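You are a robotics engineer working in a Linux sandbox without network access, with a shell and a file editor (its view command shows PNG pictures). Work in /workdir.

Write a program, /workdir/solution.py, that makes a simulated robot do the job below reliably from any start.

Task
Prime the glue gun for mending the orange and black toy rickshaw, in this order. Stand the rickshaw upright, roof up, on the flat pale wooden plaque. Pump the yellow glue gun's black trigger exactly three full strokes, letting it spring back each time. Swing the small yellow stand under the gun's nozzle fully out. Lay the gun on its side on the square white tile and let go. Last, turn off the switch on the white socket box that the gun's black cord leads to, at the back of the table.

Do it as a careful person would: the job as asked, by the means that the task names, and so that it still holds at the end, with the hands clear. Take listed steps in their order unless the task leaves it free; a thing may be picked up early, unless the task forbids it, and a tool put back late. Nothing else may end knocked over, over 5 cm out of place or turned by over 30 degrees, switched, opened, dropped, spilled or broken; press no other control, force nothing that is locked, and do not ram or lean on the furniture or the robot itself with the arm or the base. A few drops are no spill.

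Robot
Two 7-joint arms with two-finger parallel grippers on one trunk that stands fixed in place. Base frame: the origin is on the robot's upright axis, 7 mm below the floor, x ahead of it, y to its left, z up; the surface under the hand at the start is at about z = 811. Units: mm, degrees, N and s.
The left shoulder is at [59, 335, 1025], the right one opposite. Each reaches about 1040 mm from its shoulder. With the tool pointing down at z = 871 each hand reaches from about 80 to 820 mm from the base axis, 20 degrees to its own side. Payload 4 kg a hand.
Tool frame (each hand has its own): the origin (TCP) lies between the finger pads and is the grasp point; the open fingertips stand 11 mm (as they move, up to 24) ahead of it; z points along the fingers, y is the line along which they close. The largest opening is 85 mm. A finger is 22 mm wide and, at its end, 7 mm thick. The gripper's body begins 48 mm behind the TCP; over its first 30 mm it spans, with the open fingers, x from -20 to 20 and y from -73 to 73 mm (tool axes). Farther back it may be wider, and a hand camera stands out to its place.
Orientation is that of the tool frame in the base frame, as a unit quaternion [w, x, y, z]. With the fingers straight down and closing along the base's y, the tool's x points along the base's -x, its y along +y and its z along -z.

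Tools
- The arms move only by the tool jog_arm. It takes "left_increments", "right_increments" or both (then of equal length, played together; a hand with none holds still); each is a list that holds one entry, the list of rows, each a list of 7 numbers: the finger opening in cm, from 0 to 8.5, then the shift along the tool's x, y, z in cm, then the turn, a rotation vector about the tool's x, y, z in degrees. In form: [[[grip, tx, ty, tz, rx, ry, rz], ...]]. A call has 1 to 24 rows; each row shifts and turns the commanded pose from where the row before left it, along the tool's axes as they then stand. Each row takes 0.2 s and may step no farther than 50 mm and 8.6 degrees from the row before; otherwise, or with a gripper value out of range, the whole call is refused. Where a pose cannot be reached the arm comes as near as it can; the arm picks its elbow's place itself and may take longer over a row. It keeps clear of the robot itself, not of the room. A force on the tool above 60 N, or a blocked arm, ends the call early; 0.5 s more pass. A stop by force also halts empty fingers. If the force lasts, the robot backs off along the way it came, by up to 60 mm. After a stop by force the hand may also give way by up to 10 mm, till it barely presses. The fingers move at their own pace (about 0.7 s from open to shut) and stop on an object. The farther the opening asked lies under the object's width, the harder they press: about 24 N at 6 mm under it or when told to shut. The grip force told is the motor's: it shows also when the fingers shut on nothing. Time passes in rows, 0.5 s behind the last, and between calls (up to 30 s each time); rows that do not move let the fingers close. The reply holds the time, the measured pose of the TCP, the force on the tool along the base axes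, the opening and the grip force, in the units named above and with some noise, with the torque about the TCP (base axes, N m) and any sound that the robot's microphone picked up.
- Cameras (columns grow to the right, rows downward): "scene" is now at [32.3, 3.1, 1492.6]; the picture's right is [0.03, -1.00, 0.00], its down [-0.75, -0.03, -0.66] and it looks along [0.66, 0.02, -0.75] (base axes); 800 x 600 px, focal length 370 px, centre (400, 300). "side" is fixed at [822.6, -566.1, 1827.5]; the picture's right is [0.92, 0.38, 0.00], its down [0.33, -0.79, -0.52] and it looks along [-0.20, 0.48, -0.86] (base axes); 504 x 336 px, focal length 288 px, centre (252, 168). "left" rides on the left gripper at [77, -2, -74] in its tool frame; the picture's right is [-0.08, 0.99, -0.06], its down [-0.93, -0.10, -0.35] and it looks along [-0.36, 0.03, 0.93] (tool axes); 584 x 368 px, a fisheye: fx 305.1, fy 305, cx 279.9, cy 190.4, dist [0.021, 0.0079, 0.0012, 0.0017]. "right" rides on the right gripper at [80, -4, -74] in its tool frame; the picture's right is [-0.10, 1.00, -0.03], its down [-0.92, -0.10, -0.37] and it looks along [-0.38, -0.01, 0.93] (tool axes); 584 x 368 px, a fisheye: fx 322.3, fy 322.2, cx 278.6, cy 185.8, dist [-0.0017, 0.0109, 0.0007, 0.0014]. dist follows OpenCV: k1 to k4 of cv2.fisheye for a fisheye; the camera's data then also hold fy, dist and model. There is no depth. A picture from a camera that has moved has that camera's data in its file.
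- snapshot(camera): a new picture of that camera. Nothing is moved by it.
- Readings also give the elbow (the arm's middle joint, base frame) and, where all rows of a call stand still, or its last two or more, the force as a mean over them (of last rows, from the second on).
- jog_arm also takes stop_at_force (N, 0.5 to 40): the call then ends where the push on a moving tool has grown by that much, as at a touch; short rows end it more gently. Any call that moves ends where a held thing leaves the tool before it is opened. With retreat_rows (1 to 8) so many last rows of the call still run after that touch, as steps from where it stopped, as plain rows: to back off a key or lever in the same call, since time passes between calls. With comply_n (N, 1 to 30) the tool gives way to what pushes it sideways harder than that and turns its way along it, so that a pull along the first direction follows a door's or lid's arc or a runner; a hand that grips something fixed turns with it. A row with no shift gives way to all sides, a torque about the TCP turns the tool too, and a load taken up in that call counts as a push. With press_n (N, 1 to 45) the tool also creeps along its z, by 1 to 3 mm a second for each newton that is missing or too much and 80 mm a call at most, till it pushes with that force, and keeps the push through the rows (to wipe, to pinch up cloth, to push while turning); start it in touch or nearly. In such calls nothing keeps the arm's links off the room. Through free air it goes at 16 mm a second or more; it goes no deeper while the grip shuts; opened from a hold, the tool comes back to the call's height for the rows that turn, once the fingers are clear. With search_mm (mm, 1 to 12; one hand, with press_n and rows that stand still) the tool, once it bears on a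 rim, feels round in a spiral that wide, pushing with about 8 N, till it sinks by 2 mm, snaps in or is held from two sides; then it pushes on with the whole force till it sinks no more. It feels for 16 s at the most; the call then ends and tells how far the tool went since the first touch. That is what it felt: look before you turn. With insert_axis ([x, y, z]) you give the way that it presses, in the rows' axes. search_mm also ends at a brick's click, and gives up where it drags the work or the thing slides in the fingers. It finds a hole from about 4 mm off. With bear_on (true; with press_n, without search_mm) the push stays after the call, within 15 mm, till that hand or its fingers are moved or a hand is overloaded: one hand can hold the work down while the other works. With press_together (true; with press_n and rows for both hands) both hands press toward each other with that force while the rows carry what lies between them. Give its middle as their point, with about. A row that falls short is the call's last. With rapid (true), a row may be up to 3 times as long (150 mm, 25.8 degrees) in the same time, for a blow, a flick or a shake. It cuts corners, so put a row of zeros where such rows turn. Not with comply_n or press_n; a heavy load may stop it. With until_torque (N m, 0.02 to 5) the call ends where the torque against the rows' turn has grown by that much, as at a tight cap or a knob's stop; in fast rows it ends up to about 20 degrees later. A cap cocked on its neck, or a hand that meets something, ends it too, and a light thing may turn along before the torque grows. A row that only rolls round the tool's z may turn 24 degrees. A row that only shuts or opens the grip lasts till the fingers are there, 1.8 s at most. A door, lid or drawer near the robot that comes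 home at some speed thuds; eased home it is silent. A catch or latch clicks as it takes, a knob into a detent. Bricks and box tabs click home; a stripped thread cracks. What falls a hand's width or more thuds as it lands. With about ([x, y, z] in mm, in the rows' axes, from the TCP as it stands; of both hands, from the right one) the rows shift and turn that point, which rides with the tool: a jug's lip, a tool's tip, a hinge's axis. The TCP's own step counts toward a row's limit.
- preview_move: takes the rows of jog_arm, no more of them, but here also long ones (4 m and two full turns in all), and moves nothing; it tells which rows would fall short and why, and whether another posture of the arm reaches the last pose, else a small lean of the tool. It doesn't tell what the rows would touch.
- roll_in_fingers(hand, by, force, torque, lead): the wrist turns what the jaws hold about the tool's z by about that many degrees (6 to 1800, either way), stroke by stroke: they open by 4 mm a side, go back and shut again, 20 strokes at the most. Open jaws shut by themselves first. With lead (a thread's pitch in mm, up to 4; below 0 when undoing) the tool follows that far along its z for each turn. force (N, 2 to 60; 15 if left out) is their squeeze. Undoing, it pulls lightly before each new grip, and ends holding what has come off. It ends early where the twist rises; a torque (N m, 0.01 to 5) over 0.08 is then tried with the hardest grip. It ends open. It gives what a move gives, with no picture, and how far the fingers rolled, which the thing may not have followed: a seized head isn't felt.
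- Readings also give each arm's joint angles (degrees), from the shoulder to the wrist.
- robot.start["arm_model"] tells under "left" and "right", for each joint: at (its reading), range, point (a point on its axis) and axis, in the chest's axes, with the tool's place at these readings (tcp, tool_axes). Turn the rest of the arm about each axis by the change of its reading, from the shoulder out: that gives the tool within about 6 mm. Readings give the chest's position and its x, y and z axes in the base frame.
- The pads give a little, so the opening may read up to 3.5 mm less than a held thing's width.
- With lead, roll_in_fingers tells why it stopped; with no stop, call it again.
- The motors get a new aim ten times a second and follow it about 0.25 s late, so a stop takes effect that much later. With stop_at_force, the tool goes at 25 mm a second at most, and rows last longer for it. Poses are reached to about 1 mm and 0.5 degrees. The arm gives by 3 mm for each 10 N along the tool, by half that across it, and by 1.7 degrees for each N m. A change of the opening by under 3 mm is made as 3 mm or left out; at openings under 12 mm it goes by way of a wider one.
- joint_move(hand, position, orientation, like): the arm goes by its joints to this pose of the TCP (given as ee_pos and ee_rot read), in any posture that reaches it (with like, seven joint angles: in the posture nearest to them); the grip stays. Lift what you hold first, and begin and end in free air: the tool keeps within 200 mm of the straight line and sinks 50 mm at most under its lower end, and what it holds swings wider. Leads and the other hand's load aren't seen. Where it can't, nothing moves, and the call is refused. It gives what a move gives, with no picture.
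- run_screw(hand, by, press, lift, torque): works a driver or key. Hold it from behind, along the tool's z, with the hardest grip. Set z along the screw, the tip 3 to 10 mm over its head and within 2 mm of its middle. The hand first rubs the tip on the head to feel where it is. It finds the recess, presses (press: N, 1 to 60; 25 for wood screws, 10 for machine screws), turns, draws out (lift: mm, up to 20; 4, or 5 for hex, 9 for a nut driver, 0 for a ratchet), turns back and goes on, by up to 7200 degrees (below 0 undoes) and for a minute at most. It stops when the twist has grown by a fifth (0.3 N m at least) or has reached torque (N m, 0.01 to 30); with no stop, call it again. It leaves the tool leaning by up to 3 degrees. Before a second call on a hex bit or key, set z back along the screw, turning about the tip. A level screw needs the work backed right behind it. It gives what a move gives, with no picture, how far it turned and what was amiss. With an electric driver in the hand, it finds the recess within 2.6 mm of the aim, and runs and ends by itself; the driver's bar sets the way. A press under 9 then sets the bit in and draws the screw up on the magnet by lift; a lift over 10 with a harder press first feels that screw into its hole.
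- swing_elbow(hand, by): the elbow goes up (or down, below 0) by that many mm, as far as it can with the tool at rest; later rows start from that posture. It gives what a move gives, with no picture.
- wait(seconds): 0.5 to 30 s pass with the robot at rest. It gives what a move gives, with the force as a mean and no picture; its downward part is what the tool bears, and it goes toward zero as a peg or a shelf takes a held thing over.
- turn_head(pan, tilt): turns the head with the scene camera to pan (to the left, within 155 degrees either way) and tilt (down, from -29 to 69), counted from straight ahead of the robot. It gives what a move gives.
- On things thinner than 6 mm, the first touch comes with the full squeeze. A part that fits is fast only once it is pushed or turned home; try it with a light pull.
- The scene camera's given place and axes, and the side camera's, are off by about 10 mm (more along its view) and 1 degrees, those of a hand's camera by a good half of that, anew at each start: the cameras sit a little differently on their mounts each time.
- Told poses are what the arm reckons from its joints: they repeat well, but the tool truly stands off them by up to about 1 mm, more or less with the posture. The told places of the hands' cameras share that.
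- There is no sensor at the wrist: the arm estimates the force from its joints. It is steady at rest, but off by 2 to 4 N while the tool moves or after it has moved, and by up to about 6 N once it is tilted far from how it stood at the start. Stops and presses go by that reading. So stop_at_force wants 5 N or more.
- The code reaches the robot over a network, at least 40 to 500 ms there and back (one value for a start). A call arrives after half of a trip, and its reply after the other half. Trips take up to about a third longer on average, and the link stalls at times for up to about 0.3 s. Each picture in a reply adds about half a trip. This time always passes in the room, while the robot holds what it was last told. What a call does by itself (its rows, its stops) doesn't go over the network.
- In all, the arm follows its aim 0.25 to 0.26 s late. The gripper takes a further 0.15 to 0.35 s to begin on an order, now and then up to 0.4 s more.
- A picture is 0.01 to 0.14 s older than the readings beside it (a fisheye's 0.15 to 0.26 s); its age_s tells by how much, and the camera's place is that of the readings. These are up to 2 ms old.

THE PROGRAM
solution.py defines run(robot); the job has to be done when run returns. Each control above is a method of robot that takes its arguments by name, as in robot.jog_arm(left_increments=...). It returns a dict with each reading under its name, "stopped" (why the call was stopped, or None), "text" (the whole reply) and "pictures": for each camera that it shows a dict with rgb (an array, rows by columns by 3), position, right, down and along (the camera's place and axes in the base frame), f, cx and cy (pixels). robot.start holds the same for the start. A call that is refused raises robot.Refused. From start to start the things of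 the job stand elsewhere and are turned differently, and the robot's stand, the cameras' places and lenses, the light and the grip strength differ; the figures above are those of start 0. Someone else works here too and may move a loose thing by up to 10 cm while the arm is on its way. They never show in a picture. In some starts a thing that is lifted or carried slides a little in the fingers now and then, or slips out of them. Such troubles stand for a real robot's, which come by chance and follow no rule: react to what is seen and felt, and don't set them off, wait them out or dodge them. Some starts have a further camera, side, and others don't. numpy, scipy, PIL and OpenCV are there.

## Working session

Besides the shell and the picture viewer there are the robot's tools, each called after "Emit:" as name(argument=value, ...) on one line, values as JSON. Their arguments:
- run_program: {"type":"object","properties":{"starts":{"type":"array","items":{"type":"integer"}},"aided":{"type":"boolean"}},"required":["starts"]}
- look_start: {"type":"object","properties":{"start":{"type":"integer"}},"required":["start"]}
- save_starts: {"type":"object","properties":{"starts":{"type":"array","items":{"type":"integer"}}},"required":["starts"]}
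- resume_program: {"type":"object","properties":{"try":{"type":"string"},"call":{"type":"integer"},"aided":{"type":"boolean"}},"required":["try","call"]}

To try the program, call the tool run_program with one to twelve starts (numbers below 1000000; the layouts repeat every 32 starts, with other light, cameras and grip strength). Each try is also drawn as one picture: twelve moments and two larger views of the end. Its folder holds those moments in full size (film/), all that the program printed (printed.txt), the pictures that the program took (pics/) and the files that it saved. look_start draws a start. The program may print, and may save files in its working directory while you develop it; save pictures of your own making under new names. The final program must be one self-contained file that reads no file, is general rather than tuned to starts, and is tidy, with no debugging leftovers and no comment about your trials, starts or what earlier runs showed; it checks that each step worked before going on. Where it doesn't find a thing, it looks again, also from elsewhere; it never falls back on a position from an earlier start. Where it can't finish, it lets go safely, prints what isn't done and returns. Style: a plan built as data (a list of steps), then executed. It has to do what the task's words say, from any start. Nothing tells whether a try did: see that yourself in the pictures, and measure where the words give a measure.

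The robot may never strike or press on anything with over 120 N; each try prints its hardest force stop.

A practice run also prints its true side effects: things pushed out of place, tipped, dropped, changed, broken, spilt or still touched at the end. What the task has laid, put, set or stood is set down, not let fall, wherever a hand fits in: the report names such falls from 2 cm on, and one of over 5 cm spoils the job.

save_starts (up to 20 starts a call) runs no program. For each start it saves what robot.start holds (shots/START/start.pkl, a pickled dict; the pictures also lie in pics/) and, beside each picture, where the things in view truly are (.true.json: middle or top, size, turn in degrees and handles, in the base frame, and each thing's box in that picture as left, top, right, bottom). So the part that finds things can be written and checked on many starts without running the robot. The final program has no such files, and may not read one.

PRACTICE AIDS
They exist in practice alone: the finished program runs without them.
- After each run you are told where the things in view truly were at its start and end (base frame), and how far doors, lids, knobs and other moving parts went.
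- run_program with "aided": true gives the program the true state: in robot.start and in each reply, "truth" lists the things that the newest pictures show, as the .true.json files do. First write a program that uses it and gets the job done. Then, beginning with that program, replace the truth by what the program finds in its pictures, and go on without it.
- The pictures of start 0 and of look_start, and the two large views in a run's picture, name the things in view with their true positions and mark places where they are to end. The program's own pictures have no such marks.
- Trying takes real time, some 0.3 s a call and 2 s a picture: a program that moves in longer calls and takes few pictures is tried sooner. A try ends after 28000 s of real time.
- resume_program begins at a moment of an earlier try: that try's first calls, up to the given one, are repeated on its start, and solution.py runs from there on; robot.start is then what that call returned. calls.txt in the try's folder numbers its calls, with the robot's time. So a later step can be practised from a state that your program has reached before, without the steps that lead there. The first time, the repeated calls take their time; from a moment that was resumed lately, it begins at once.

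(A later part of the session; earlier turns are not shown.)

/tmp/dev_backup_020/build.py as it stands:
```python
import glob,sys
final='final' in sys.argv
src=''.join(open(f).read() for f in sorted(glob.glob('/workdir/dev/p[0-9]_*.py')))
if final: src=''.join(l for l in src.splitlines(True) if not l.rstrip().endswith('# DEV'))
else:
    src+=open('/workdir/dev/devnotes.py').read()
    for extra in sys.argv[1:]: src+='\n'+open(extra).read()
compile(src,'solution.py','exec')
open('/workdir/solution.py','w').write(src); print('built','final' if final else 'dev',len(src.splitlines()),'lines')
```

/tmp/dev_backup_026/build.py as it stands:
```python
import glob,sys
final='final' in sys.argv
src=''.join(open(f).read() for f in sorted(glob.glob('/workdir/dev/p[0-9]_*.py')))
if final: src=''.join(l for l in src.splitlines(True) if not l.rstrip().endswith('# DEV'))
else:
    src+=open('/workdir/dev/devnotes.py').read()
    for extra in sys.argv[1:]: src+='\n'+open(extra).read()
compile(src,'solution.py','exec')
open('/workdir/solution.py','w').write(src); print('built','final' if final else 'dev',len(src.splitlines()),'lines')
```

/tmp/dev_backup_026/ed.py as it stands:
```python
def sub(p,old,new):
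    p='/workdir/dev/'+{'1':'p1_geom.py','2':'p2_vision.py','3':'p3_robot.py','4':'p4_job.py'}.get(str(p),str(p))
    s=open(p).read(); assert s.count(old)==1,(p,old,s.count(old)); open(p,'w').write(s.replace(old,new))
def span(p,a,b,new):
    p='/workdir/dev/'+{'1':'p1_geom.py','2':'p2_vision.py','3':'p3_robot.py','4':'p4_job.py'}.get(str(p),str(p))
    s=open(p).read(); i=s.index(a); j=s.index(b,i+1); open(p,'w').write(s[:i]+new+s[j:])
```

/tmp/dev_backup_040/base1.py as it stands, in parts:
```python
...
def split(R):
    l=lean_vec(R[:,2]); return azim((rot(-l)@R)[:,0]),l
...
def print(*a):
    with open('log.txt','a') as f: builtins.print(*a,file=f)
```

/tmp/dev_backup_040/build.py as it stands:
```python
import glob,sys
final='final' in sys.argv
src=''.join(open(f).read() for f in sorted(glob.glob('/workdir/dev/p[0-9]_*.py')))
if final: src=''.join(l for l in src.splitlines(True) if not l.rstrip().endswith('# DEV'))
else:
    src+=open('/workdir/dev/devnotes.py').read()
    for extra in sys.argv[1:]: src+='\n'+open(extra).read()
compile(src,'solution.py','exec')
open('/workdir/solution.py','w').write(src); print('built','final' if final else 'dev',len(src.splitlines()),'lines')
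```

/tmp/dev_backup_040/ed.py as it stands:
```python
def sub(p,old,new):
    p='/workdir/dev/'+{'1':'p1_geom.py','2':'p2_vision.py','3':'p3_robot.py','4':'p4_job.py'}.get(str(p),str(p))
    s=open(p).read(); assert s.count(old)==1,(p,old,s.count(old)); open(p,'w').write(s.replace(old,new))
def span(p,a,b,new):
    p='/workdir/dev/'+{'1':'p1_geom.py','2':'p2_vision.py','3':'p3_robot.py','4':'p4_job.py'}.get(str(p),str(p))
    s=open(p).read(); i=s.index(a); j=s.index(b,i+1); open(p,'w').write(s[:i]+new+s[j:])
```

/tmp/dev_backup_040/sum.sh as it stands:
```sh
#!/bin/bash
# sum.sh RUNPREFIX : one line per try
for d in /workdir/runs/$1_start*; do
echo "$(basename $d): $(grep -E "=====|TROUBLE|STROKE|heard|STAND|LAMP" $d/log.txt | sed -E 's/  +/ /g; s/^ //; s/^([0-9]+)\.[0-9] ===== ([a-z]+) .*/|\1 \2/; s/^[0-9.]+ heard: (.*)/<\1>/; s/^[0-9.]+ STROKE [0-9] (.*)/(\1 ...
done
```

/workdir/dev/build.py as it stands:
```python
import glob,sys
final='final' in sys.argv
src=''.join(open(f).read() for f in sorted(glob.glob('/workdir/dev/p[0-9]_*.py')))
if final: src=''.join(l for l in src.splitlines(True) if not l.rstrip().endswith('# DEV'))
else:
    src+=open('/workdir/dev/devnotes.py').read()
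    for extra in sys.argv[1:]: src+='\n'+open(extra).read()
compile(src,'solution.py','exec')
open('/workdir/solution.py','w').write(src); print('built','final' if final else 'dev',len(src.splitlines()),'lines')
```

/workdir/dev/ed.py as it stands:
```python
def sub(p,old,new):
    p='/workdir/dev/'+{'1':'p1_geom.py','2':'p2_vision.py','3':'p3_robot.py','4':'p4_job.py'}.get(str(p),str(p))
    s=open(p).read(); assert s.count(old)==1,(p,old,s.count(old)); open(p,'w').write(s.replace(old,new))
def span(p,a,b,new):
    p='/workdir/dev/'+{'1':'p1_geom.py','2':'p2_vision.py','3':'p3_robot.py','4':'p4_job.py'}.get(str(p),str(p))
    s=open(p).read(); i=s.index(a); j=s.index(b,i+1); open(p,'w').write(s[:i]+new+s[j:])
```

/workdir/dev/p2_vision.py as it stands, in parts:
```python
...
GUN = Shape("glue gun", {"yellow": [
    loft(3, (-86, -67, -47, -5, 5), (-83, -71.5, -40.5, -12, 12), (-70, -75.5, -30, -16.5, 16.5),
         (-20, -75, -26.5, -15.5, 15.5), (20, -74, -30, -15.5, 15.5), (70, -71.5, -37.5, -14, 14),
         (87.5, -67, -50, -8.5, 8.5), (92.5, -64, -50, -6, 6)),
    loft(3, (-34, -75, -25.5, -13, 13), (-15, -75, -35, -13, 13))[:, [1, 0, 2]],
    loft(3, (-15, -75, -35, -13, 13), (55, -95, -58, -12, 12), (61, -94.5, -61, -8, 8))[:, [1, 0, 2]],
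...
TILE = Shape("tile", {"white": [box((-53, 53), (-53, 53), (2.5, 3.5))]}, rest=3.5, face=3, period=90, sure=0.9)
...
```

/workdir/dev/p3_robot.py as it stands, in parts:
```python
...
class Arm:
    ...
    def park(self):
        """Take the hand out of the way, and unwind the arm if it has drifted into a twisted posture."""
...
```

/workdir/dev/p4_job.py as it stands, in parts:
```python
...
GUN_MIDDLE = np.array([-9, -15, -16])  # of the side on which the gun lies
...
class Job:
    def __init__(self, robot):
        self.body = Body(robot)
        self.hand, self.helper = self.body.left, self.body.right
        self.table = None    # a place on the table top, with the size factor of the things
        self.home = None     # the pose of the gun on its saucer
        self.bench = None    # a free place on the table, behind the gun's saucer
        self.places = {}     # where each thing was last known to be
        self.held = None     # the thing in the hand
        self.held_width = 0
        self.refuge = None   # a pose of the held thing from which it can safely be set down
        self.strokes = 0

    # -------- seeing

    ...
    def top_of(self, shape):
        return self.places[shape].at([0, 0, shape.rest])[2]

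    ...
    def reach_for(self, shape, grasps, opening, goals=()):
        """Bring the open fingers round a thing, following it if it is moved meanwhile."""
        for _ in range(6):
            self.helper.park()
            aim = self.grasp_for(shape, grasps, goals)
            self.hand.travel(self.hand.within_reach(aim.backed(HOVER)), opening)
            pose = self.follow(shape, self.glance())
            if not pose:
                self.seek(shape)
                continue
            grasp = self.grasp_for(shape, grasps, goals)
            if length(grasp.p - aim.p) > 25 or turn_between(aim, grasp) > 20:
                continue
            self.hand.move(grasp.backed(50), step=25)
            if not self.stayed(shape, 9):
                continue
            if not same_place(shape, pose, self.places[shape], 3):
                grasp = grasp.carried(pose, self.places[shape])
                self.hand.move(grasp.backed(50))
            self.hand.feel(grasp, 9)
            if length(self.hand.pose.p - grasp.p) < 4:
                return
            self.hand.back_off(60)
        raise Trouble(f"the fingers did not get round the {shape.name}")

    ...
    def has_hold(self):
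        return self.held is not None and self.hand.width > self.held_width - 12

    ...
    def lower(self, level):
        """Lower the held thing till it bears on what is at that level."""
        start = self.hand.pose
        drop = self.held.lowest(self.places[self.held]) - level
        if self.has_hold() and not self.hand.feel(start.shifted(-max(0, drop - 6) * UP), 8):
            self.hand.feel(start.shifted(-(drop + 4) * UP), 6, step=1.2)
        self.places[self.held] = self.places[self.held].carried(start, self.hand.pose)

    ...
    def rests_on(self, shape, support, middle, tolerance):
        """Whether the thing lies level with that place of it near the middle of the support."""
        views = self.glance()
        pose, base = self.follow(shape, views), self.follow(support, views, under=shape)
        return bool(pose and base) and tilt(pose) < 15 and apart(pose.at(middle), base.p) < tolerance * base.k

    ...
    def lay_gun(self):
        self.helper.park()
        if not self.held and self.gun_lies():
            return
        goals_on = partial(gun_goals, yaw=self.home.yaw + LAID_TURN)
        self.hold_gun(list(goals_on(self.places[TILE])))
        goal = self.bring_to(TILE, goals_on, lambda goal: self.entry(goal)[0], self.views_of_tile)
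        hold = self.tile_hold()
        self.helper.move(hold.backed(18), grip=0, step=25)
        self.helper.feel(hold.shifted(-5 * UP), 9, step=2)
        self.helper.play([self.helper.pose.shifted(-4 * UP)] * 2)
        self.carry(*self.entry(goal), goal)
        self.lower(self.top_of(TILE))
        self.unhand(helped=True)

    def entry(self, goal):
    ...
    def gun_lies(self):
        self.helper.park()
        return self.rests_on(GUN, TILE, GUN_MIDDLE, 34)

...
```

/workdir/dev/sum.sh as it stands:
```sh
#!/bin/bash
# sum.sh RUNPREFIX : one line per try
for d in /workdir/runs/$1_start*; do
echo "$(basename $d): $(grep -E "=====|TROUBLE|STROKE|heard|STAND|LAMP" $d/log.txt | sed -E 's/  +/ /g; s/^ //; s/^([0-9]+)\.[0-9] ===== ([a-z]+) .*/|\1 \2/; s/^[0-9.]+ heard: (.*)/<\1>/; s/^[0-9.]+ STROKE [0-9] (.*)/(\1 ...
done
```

Emit:
run_program(starts=[161,164,173,163], aided=true)

```text
start 161: the program ran to its end; ended at 398 s after 218 calls; force stops 0; side effects: glue gun was dropped, not set down; glue gun was let fall 7 cm into its place; picture: runs/046_start161/film.png
truly, at the start (base frame, mm): toy rickshaw middle [497.0, 202.0, 822.0], turned -17.0 degrees; wooden plaque middle [254.0, 268.0, 797.0], turned -2.0 degrees; glue gun trigger middle [592.0, -7.0, 812.0], slid to -0.0 (shut 0.0, open 15.0); glue gun stand middle [674.0, -15.0, 822.0], turned to 0.0 degrees (shut 0.0, open 80.0); glue gun middle [609.0, 9.0, 814.0], turned 4.0 degrees; ceramic tile middle [274.0, 74.0, 794.0], turned 96.0 degrees; socket switch middle [874.0, -495.0, 844.0], turned to 10.0 degrees (shut -10.0, open 10.0); toy wheel middle [456.0, 188.0, 800.0], turned -26.0 degrees; toy wheel middle [692.0, 190.0, 794.0], turned -94.0 degrees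; toy wheel middle [706.0, 206.0, 794.0], turned -69.0 degrees; toy wheel middle [716.0, 188.0, 794.0], turned -45.0 degrees; rear axle middle [533.0, -208.0, 803.0], turned to 0.0 degrees (shut 0.0, open 360.0); red paint jar middle [686.0, 78.0, 811.0], turned -122.0 degrees; toy truck middle [538.0, -245.0, 817.0], turned -82.0 degrees; yellow paint jar middle [675.0, 46.0, 811.0], turned -154.0 degrees; orange paint jar middle [721.0, 81.0, 811.0], turned -129.0 degrees
truly, at the end (base frame, mm): toy rickshaw middle [254.0, 269.0, 835.0], turned -140.0 degrees; wooden plaque middle [254.0, 268.0, 797.0], turned -2.0 degrees; glue gun trigger middle [301.0, 72.0, 812.0], slid to -0.0 (shut 0.0, open 15.0); glue gun stand middle [269.0, 8.0, 812.0], turned to 80.0 degrees (shut 0.0, open 80.0); glue gun middle [311.0, 51.0, 811.0], turned -102.0 degrees; ceramic tile middle [276.0, 68.0, 794.0], turned 99.0 degrees; socket switch middle [873.0, -495.0, 844.0], turned to -10.0 degrees (shut -10.0, open 10.0); clay pot middle [555.0, -391.0, 827.0], turned -94.0 degrees; front axle middle [543.0, -278.0, 803.0], turned to 0.0 degrees (shut 0.0, open 360.0)
truly, parts that move: glue gun trigger slides from 0 (shut) to 15 (open) mm: -0 at the start, -0 to 14.7 on the way, -0 at the end; glue gun stand turns from 0 (shut) to 80 (open) degrees: 0 at the start, 0 to 80 on the way, 80 at the end; socket switch turns from -10 (shut) to 10 (open) degrees: 10 at the start, -10 to 10 on the way, -10 at the end; rear axle turns from 0 (shut) to 360 (open) degrees: 0 at the start, 0 to 0 on the way, 0 at the end; front axle turns from 0 (shut) to 360 (open) degrees: 0 at the start, 0 to 0 on the way, 0 at the end; spray bottle trigger turns from 0 (shut) to 20 (open) degrees: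 -0 at the start, -0 to -0 on the way, -0 at the end
lay the glue gun on the tile: test slip
All steps done.

start 164: the program ran to its end; ended at 586 s after 280 calls; force stops 1, the hardest at 60 N; side effects: none; picture: runs/046_start164/film.png
truly, at the start (base frame, mm): toy rickshaw middle [558.0, 476.0, 762.0], turned 89.0 degrees; wooden plaque middle [346.0, 307.0, 739.0], turned 89.0 degrees; glue gun trigger middle [632.0, -6.0, 753.0], slid to -0.0 (shut 0.0, open 14.0); glue gun stand middle [708.0, -17.0, 762.0], turned to 0.0 degrees (shut 0.0, open 80.0); glue gun middle [649.0, 8.0, 754.0], turned 1.0 degrees; ceramic tile middle [326.0, -189.0, 736.0], turned -173.0 degrees; socket switch middle [874.0, -469.0, 782.0], turned to 10.0 degrees (shut -10.0, open 10.0); toy truck middle [573.0, -224.0, 757.0], turned -84.0 degrees; rear axle middle [570.0, -189.0, 744.0], turned to 0.0 degrees (shut 0.0, open 360.0); glue gun cord middle [554.0, -249.0, 739.0]; front axle middle [576.0, -255.0, 744.0], turned to 0.0 degrees (shut 0.0, open 360.0); clay pot middle [582.0, -360.0, 766.0], turned -96.0 degrees; toy wheel middle [734.0, 173.0, 736.0], turned -96.0 degrees; toy wheel middle [747.0, 188.0, 736.0], turned -71.0 degrees; red paint jar middle [723.0, 70.0, 751.0], turned -124.0 degrees; toy wheel middle [756.0, 170.0, 736.0], turned -46.0 degrees
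truly, at the end (base frame, mm): toy rickshaw middle [346.0, 308.0, 774.0], turned -92.0 degrees; wooden plaque middle [346.0, 307.0, 739.0], turned 89.0 degrees; glue gun trigger middle [331.0, -181.0, 753.0], slid to -0.0 (shut 0.0, open 14.0); glue gun stand middle [286.0, -229.0, 753.0], turned to 80.0 degrees (shut 0.0, open 80.0); glue gun middle [335.0, -203.0, 752.0], turned -119.0 degrees; ceramic tile middle [326.0, -188.0, 736.0], turned -173.0 degrees; socket switch middle [873.0, -469.0, 782.0], turned to -10.0 degrees (shut -10.0, open 10.0)
truly, parts that move: glue gun trigger slides from 0 (shut) to 14 (open) mm: -0 at the start, -0 to 13.6 on the way, -0 at the end; glue gun stand turns from 0 (shut) to 80 (open) degrees: 0 at the start, 0 to 80 on the way, 80 at the end; socket switch turns from -10 (shut) to 10 (open) degrees: 10 at the start, -10 to 10 on the way, -10 at the end; rear axle turns from 0 (shut) to 360 (open) degrees: 0 at the start, 0 to 0 on the way, 0 at the end; front axle turns from 0 (shut) to 360 (open) degrees: 0 at the start, 0 to 0 on the way, 0 at the end; spray bottle trigger turns from 0 (shut) to 20 (open) degrees: -0 at the start, -0 to -0 on the way, -0 at the end
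lay the glue gun on the tile: test slip
All steps done.

start 173: the program ran to its end; ended at 495 s after 236 calls; force stops 0; side effects: none; picture: runs/046_start173/film.png
truly, at the start (base frame, mm): toy rickshaw middle [533.0, 347.0, 852.0], turned -160.0 degrees; wooden plaque middle [289.0, 631.0, 826.0], turned -96.0 degrees; glue gun trigger middle [611.0, 110.0, 841.0], slid to -0.0 (shut 0.0, open 15.0); glue gun stand middle [695.0, 111.0, 851.0], turned to 0.0 degrees (shut 0.0, open 80.0); glue gun middle [627.0, 128.0, 843.0], turned 10.0 degrees; ceramic tile middle [270.0, -111.0, 823.0], turned -14.0 degrees; socket switch middle [953.0, -352.0, 873.0], turned to 10.0 degrees (shut -10.0, open 10.0); red paint jar middle [697.0, 208.0, 840.0], turned -115.0 degrees; toy wheel middle [690.0, 322.0, 822.0], turned -87.0 degrees; yellow paint jar middle [690.0, 174.0, 840.0], turned -147.0 degrees; toy wheel middle [702.0, 339.0, 822.0], turned -62.0 degrees; toy wheel middle [715.0, 322.0, 822.0], turned -37.0 degrees; orange paint jar middle [732.0, 215.0, 840.0], turned -122.0 degrees; blue paint jar middle [724.0, 181.0, 840.0], turned -157.0 degrees; green paint jar middle [756.0, 190.0, 840.0], turned -149.0 degrees; clay saucer middle [719.0, 90.0, 826.0], turned -87.0 degrees
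truly, at the end (base frame, mm): toy rickshaw middle [288.0, 629.0, 864.0], turned -97.0 degrees; wooden plaque middle [290.0, 629.0, 826.0], turned -96.0 degrees; glue gun trigger middle [274.0, -104.0, 842.0], slid to -0.0 (shut 0.0, open 15.0); glue gun stand middle [234.0, -163.0, 842.0], turned to 80.0 degrees (shut 0.0, open 80.0); glue gun middle [282.0, -126.0, 841.0], turned -110.0 degrees; ceramic tile middle [269.0, -111.0, 823.0], turned -15.0 degrees; socket switch middle [952.0, -352.0, 873.0], turned to -10.0 degrees (shut -10.0, open 10.0)
truly, parts that move: glue gun trigger slides from 0 (shut) to 15 (open) mm: -0 at the start, -0 to 15 on the way, -0 at the end; glue gun stand turns from 0 (shut) to 80 (open) degrees: 0 at the start, 0 to 80 on the way, 80 at the end; socket switch turns from -10 (shut) to 10 (open) degrees: 10 at the start, -10 to 10 on the way, -10 at the end; rear axle turns from 0 (shut) to 360 (open) degrees: 0 at the start, 0 to 0 on the way, 0 at the end; front axle turns from 0 (shut) to 360 (open) degrees: 0 at the start, 0 to 0 on the way, 0 at the end; spray bottle trigger turns from 0 (shut) to 20 (open) degrees: -0 at the start, -0 to -0 on the way, -0 at the end
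lay the glue gun on the tile: test slip
All steps done.

start 163: the program ran to its end; ended at 473 s after 261 calls; force stops 0; side effects: none; picture: runs/046_start163/film.png
truly, at the start (base frame, mm): toy rickshaw middle [498.0, 342.0, 818.0], turned -108.0 degrees; wooden plaque middle [334.0, 516.0, 792.0], turned -6.0 degrees; glue gun trigger middle [598.0, 0.0, 808.0], slid to -0.0 (shut 0.0, open 15.0); glue gun stand middle [680.0, -8.0, 817.0], turned to 0.0 degrees (shut 0.0, open 80.0); glue gun middle [615.0, 16.0, 809.0], turned 3.0 degrees; ceramic tile middle [269.0, -93.0, 790.0], turned -84.0 degrees; socket switch middle [878.0, -488.0, 839.0], turned to 10.0 degrees (shut -10.0, open 10.0); rear axle middle [538.0, -200.0, 799.0], turned to 0.0 degrees (shut 0.0, open 360.0); toy truck middle [544.0, -237.0, 812.0], turned -82.0 degrees; front axle middle [548.0, -271.0, 799.0], turned to 0.0 degrees (shut 0.0, open 360.0); glue gun cord middle [561.0, -282.0, 793.0]; clay pot middle [559.0, -383.0, 822.0], turned -94.0 degrees; clay saucer middle [701.0, -32.0, 793.0], turned -94.0 degrees; yellow paint jar middle [682.0, 53.0, 806.0], turned -154.0 degrees; blue paint jar middle [716.0, 56.0, 806.0], turned -164.0 degrees; red paint jar middle [692.0, 85.0, 806.0], turned -122.0 degrees
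truly, at the end (base frame, mm): toy rickshaw middle [333.0, 518.0, 830.0], turned 173.0 degrees; wooden plaque middle [335.0, 516.0, 792.0], turned -6.0 degrees; glue gun trigger middle [275.0, -87.0, 808.0], slid to -0.0 (shut 0.0, open 15.0); glue gun stand middle [229.0, -140.0, 808.0], turned to 80.0 degrees (shut 0.0, open 80.0); glue gun middle [280.0, -110.0, 807.0], turned -116.0 degrees; ceramic tile middle [267.0, -95.0, 790.0], turned -84.0 degrees; socket switch middle [877.0, -488.0, 839.0], turned to -10.0 degrees (shut -10.0, open 10.0); clay pot middle [559.0, -383.0, 822.0], turned -94.0 degrees; glue gun cord middle [491.0, -277.0, 794.0]; sponge middle [519.0, 652.0, 803.0]
truly, parts that move: glue gun trigger slides from 0 (shut) to 15 (open) mm: -0 at the start, -0 to 14.7 on the way, -0 at the end; glue gun stand turns from 0 (shut) to 80 (open) degrees: 0 at the start, 0 to 80 on the way, 80 at the end; socket switch turns from -10 (shut) to 10 (open) degrees: 10 at the start, -10 to 10 on the way, -10 at the end; rear axle turns from 0 (shut) to 360 (open) degrees: 0 at the start, 0 to 0 on the way, 0 at the end; front axle turns from 0 (shut) to 360 (open) degrees: 0 at the start, 0 to 0 on the way, 0 at the end; spray bottle trigger turns from 0 (shut) to 20 (open) degrees: -0 at the start, -0 to -0 on the way, -0 at the end
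lay the glue gun on the tile: test slip
All steps done.
```

```bash
cd /workdir && bash dev/sum.sh 046; grep -n -B6 -A1 "60 N\|above" runs/046_start164/log.txt | cut -c1-220 | head -14; for s in 161 164 173 163; do echo == $s; awk '/===== stand/{f=1} /===== draw/{f=0} f' runs/046_start$s/log.txt | grep -E "SEEK|FOLLOW fallen|l 6[0-9] " | cut -c1-130 | head -9; done
```

```text
046_start161: |0 find 70.3 ===== tip |100 stand |214 draw |243 pump <click> (0.86 53.7) <click> (0.46 53.3) <click> (0.86 51.8) |285 swing 60.0 <click> 136.0 |319 lay 342.0 TROUBLE test slip |354 lay |354 turn <click> L 0.56 0.77 
046_start163: |0 find 75.0 ===== tip |110 stand |259 draw |283 pump <click> (0.9 90.9) <click> (0.1 89.9) <click> (0.5 90.7) |324 swing 57.0 <click> 135.0 |360 lay 381.0 TROUBLE test slip |392 lay |442 turn <click> L 0.58 0.79 
046_start164: |0 find 75.0 ===== tip |115 stand |315 draw |347 pump <click> (0.5 73.1) <click> (0.5 72.1) <click> (0.5 62.9) |396 swing 58.0 <click> 136.0 |435 lay 464.9 TROUBLE test slip |479 lay |539 turn <click> L 0.6 0.81 
046_start173: |0 find 73.6 ===== tip |110 stand |239 draw |269 pump <click> (-0.21 31.2) <click> (-0.21 30.2) <click> (-0.21 28.8) |318 swing 63.0 <click> 146.0 |357 lay 383.3 TROUBLE test slip |396 lay |456 turn <click> L 0.6 0.81 
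401- 570.4   mv r [ 852. -466.  814.] h -6 l 42 err 5.6 0.6 F [ 2.6  2.5 11.5] w 0.0 64.1 q [-13, 58, -4, 72, -4, 9, 10] 
402- 572.1   mv r [ 852. -466.  814.] h -6 l 42 err 4.9 0.4 F [ 1.3  2.7 16. ] w 0.0 63.7 q [-13, 58, -4, 72, -4, 8, 10] 
403- 573.7   mv r [ 852. -466.  814.] h -6 l 42 err 5.2 0.5 F [ 1.5  3.3 19.8] w 0.0 63.4 q [-13, 58, -4, 73, -4, 7, 10] 
404- 575.3   mv r [ 851. -466.  814.] h -6 l 43 err 5.5 0.5 F [ 2.9  2.7 23.6] w 0.0 63.7 q [-14, 58, -5, 73, -4, 6, 10] 
405- 576.5       TRUE socket switch -10.0
406- 576.5       heard: click
407: 576.5   mv r [ 848. -466.  808.] h -7 l 42 err 1.8 0.9 F [-3.2  1.8  2. ] w 0.0 38.9 q [-13, 58, -4, 73, -4, 6, 10] stopped in row 2 (right hand): the force on the tool passed its limit at 60 N (the readings are fro
408- 578.3   mv r [ 861. -466.  858.] h -6 l 42 err 1.2 0.2 F [-0.7  2.4 -3.1] w 0.0 38.0 q [-12, 55, -3, 69, -4, 14, 9] 
== 161
 156.8 SEEK fallen rickshaw [485.5 240.8 815.1] yaw 9.8 tilt 2.4
 159.3 FOLLOW fallen rickshaw 0.79 [484.  238.8 816.2] yaw 10.0 tilt 4.3
 161.4 FOLLOW fallen rickshaw 0.66 [485.5 238.4 817.8] yaw 7.7 tilt 2.2
 172.5   mv l [477. 234. 851.] h -38 l 64 err 0.9 0.3 F [-2.   0.5  1.1] w 62.5 54.1 q [46, 51, -8, 115, 73, 74, -78] 
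 173.9   mv l [478. 234. 839.] h -38 l 64 err 0.5 0.0 F [-2.6  0.7  1.1] w 62.5 53.5 q [46, 53, -8, 115, 74, 73, -79] 
 175.8   mv l [478. 234. 836.] h -38 l 64 err 6.7 0.4 F [-1.5  0.8  2.5] w 62.5 53.8 q [47, 54, -7, 115, 74, 73, -79] stopped in r
 177.4   mv l [479. 236. 840.] h -38 l 64 err 5.2 0.3 F [1.1 4.  9.2] w 78.8 0.0 q [46, 53, -7, 115, 74, 73, -79] 
 179.4   mv l [405. 141. 894.] h -38 l 64 err 4.1 0.4 F [-2.6  1.3  1.4] w 79.6 0.0 q [58, 48, -13, 107, 59, 86, -72] 
 180.4   mv l [408. 144. 894.] h -38 l 64 err 1.4 0.3 F [-3.4  0.   1.1] w 79.6 0.1 q [57, 48, -13, 107, 59, 86, -72] 
== 164
 243.0 SEEK fallen rickshaw [556.3 449.7 755.3] yaw 179.4 tilt 2.0
 245.9 FOLLOW fallen rickshaw 0.75 [556.9 451.2 757.7] yaw -179.2 tilt 2.3
 248.9 FOLLOW fallen rickshaw 0.69 [556.5 450.8 757.7] yaw -178.2 tilt 1.8
 261.1   mv l [548. 459. 794.] h 42 l 62 err 0.7 0.6 F [ 0.8 -0.7  0.1] w 57.9 73.4 q [-83, 82, -61, 103, 3, 26, 11] 
 262.8   mv l [548. 459. 781.] h 42 l 62 err 0.5 0.0 F [-0.2  0.6 -1.5] w 57.9 73.6 q [-83, 83, -61, 103, 3, 26, 12] 
 264.7   mv l [548. 459. 780.] h 42 l 62 err 8.7 0.3 F [-1.9  0.6  1.1] w 57.9 73.2 q [-83, 84, -61, 102, 3, 26, 12] stopped in ro
 266.3   mv l [547. 459. 780.] h 42 l 62 err 0.4 0.1 F [-1.2 -1.5 -0.4] w 74.7 0.2 q [-83, 84, -61, 102, 3, 26, 12] 
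 268.5   mv l [469. 544. 842.] h 42 l 62 err 1.2 0.3 F [ 0.  -0.3 -1.9] w 74.7 0.0 q [-96, 76, -63, 100, 2, 44, 14] 
 285.1 SEEK rickshaw [538.7 465.4 764.2] yaw 42.9 tilt 3.6 ERR [-0.3 -0.6  2.2] 0.9
== 173
 111.6   mv l [583. 234. 963.] h 19 l 61 err 398.5 72.4 F [-1.6  0.8 -0.8] w 85.0 0.1 q [41, 74, 52, 31, 5, 118, -23] fell short
 168.4 SEEK fallen rickshaw [540.3 324.  844.8] yaw -158.4 tilt 2.6
 171.7 FOLLOW fallen rickshaw 0.73 [539.5 325.  846.6] yaw -159.0 tilt 1.0
 174.8 FOLLOW fallen rickshaw 0.8 [540.1 326.  849.1] yaw -159.0 tilt 1.7
 186.2   mv l [532. 332. 882.] h 43 l 63 err 0.4 0.6 F [ 1.5 -2.5 -2.8] w 62.3 35.1 q [-78, 72, -69, 125, -4, 4, 3] 
 187.8   mv l [532. 333. 870.] h 43 l 63 err 0.4 0.2 F [ 0.5 -1.6 -3.5] w 62.3 36.2 q [-78, 74, -68, 124, -3, 3, 4] 
 189.7   mv l [532. 333. 868.] h 43 l 63 err 8.6 0.0 F [ 0.3 -1.5 -2.2] w 62.3 35.5 q [-78, 74, -68, 124, -3, 3, 4] stopped in row
 191.3   mv l [532. 333. 869.] h 43 l 63 err 0.3 0.0 F [ 0.7 -2.1 -1.3] w 80.8 0.0 q [-78, 74, -68, 125, -3, 3, 4] 
 193.7   mv l [451. 416. 927.] h 43 l 63 err 1.1 0.2 F [ 0.4 -2.6 -3.6] w 80.8 0.1 q [-99, 66, -74, 124, -4, 25, 4] 
== 163
 203.6 SEEK fallen rickshaw [508.2 367.8 810. ] yaw -14.3 tilt 4.4
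 205.8 FOLLOW fallen rickshaw 0.68 [504.5 369.6 807.6] yaw -12.1 tilt 8.7
 207.8 FOLLOW fallen rickshaw 0.79 [507.6 363.5 815. ] yaw -14.2 tilt 1.4
 219.4   mv l [499. 358. 848.] h -40 l 62 err 0.6 0.7 F [-1.2 -1.9 -3.2] w 61.6 91.8 q [56, 51, 29, 132, 96, 40, -93] 
 220.6   mv l [500. 357. 837.] h -40 l 62 err 1.0 0.1 F [-1.2 -1.7 -1.2] w 61.6 91.9 q [55, 53, 28, 132, 97, 40, -95] 
 222.2   mv l [500. 357. 836.] h -40 l 62 err 9.8 0.6 F [-0.2 -1.4 -0.2] w 61.6 91.1 q [55, 54, 28, 132, 97, 40, -96] stopped in r
 223.6   mv l [500. 358. 836.] h -40 l 62 err 0.9 0.9 F [-0.7 -0.9 -1.8] w 79.6 0.0 q [55, 54, 28, 132, 96, 40, -94] 
 225.6   mv l [425. 270. 897.] h -40 l 62 err 0.8 0.0 F [-1.8 -0.4 -2.3] w 79.6 0.0 q [70, 41, 21, 130, 66, 53, -73] 
 236.8 SEEK rickshaw [496.4 346.4 822.4] yaw 138.8 tilt 4.7 ERR [-0.6  1.4  4.4] 0.8
```

```bash
cd /workdir/dev && python3 - <<'E'
from ed import *
sub(4,'''        self.strokes = 0
''','''        self.strokes = 0
        self.gun_set_down = False
''')
sub(4,'''        self.helper.park()
        if not self.held and self.gun_lies():
            return
''','''        self.helper.park()
        if self.gun_lies():
            return
        self.gun_set_down = False
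''')
sub(4,'''        self.lower(self.top_of(TILE))
''','''        self.lower(self.top_of(TILE))
        self.gun_set_down = self.has_hold()
''')
sub(4,'''        return self.rests_on(GUN, TILE, GUN_MIDDLE, 34)''','''        return self.gun_set_down and self.rests_on(GUN, TILE, GUN_MIDDLE, 34)''')
sub(4,'''        self.helper.park()
        if self.gun_lies():''','''        if self.gun_lies():''')
E
cd .. && python3 dev/build.py && python3 - <<'E'
import re,glob
out=[]
for d in sorted(glob.glob('runs/039_start*')+glob.glob('runs/04*_start*')):
    L=open(d+'/log.txt').read().split('===== turn off')
    if len(L)<2: continue
    pre=L[1].split('heard: click')[0]
    F=[float(m.group(1)) for m in re.finditer(r'F \[\s*[-\d.]+\s+[-\d.]+\s+([-\d.]+)\s*\]',pre)]
    out.append((round(max(F)),d.split('start')[1]+('*' if 'passed its limit' in L[1] else '')))
print(sorted(out)[::-1])
E
```

```text
built dev 1545 lines
[(26, '108'), (25, '104'), (24, '164*'), (21, '31*'), (15, '24'), (14, '25'), (14, '23'), (14, '136'), (13, '105'), (12, '30'), (10, '29'), (9, '97'), (9, '47'), (8, '173'), (8, '161'), (8, '149'), (8, '130'), (7, '115'), (6, '66'), (5, '96'), (5, '28'), (5, '133'), (4, '27'), (4, '26'), (4, '138'), (4, '131'), (4, '107'), (3, '52'), (3, '35'), (3, '142'), (3, '102'), (2, '22'), (2, '100'), (1, '50'), (1, '109'), (0, '37'), (0, '163'), (-1, '106'), (-1, '103')]
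```

```bash
cd /workdir && rm -rf /tmp/dev_backup_047 && cp -r dev /tmp/dev_backup_047 && python3 dev/build.py final && grep -nE "note|DEV|truth|FIXED|open\(|pickle" solution.py; python3 -m pyflakes solution.py 2>&1 | head; python3 - <<'E'
import ast,re,collections
s=open('/workdir/solution.py').read(); t=ast.parse(s)
names=set()
for n in ast.walk(t):
    if isinstance(n,(ast.FunctionDef,ast.ClassDef)): names.add(n.name)
    if isinstance(n,ast.Name) and isinstance(n.ctx,ast.Store): names.add(n.id)
    if isinstance(n,ast.Attribute) and isinstance(n.ctx,ast.Store): names.add(n.attr)
    if isinstance(n,ast.arg): names.add(n.arg)
    if isinstance(n,ast.alias): names.add((n.asname or n.name))
c=collections.Counter(re.findall(r'\w+',s)); print('used once:',[n for n in names if c[n]<2])
print('longest line',max(map(len,s.splitlines())))
E
sed -n '/def lay_gun/,/def tile_hold/p' solution.py
```

```text
built final 1486 lines
python3.13: No module named pyflakes
used once: ['part_way']
longest line 134
    def lay_gun(self):
        if self.gun_lies():
            return
        self.gun_set_down = False
        goals_on = partial(gun_goals, yaw=self.home.yaw + LAID_TURN)
        self.hold_gun(list(goals_on(self.places[TILE])))
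        goal = self.bring_to(TILE, goals_on, lambda goal: self.entry(goal)[0], self.views_of_tile)
        hold = self.tile_hold()
        self.helper.move(hold.backed(18), grip=0, step=25)
        self.helper.feel(hold.shifted(-5 * UP), 9, step=2)
        self.helper.play([self.helper.pose.shifted(-4 * UP)] * 2)
        self.carry(*self.entry(goal), goal)
        self.lower(self.top_of(TILE))
        self.gun_set_down = self.has_hold()
        self.unhand(helped=True)

    def entry(self, goal):
        """The poses by which the gun comes to its goal: level, where the plaque and the arm's reach allow that."""
        level, high = ([goal.shifted(goal.R @ offset) for offset in way] for way in (LEVEL_ENTRY, HIGH_ENTRY))
        free = all(gun_gap(pose, self.places[PLAQUE].p) > 115 for pose in level)
        return level if free and self.hand.stretch(self.hand_for(level[0])) < STRETCH + 10 else high

    def tile_hold(self):
```

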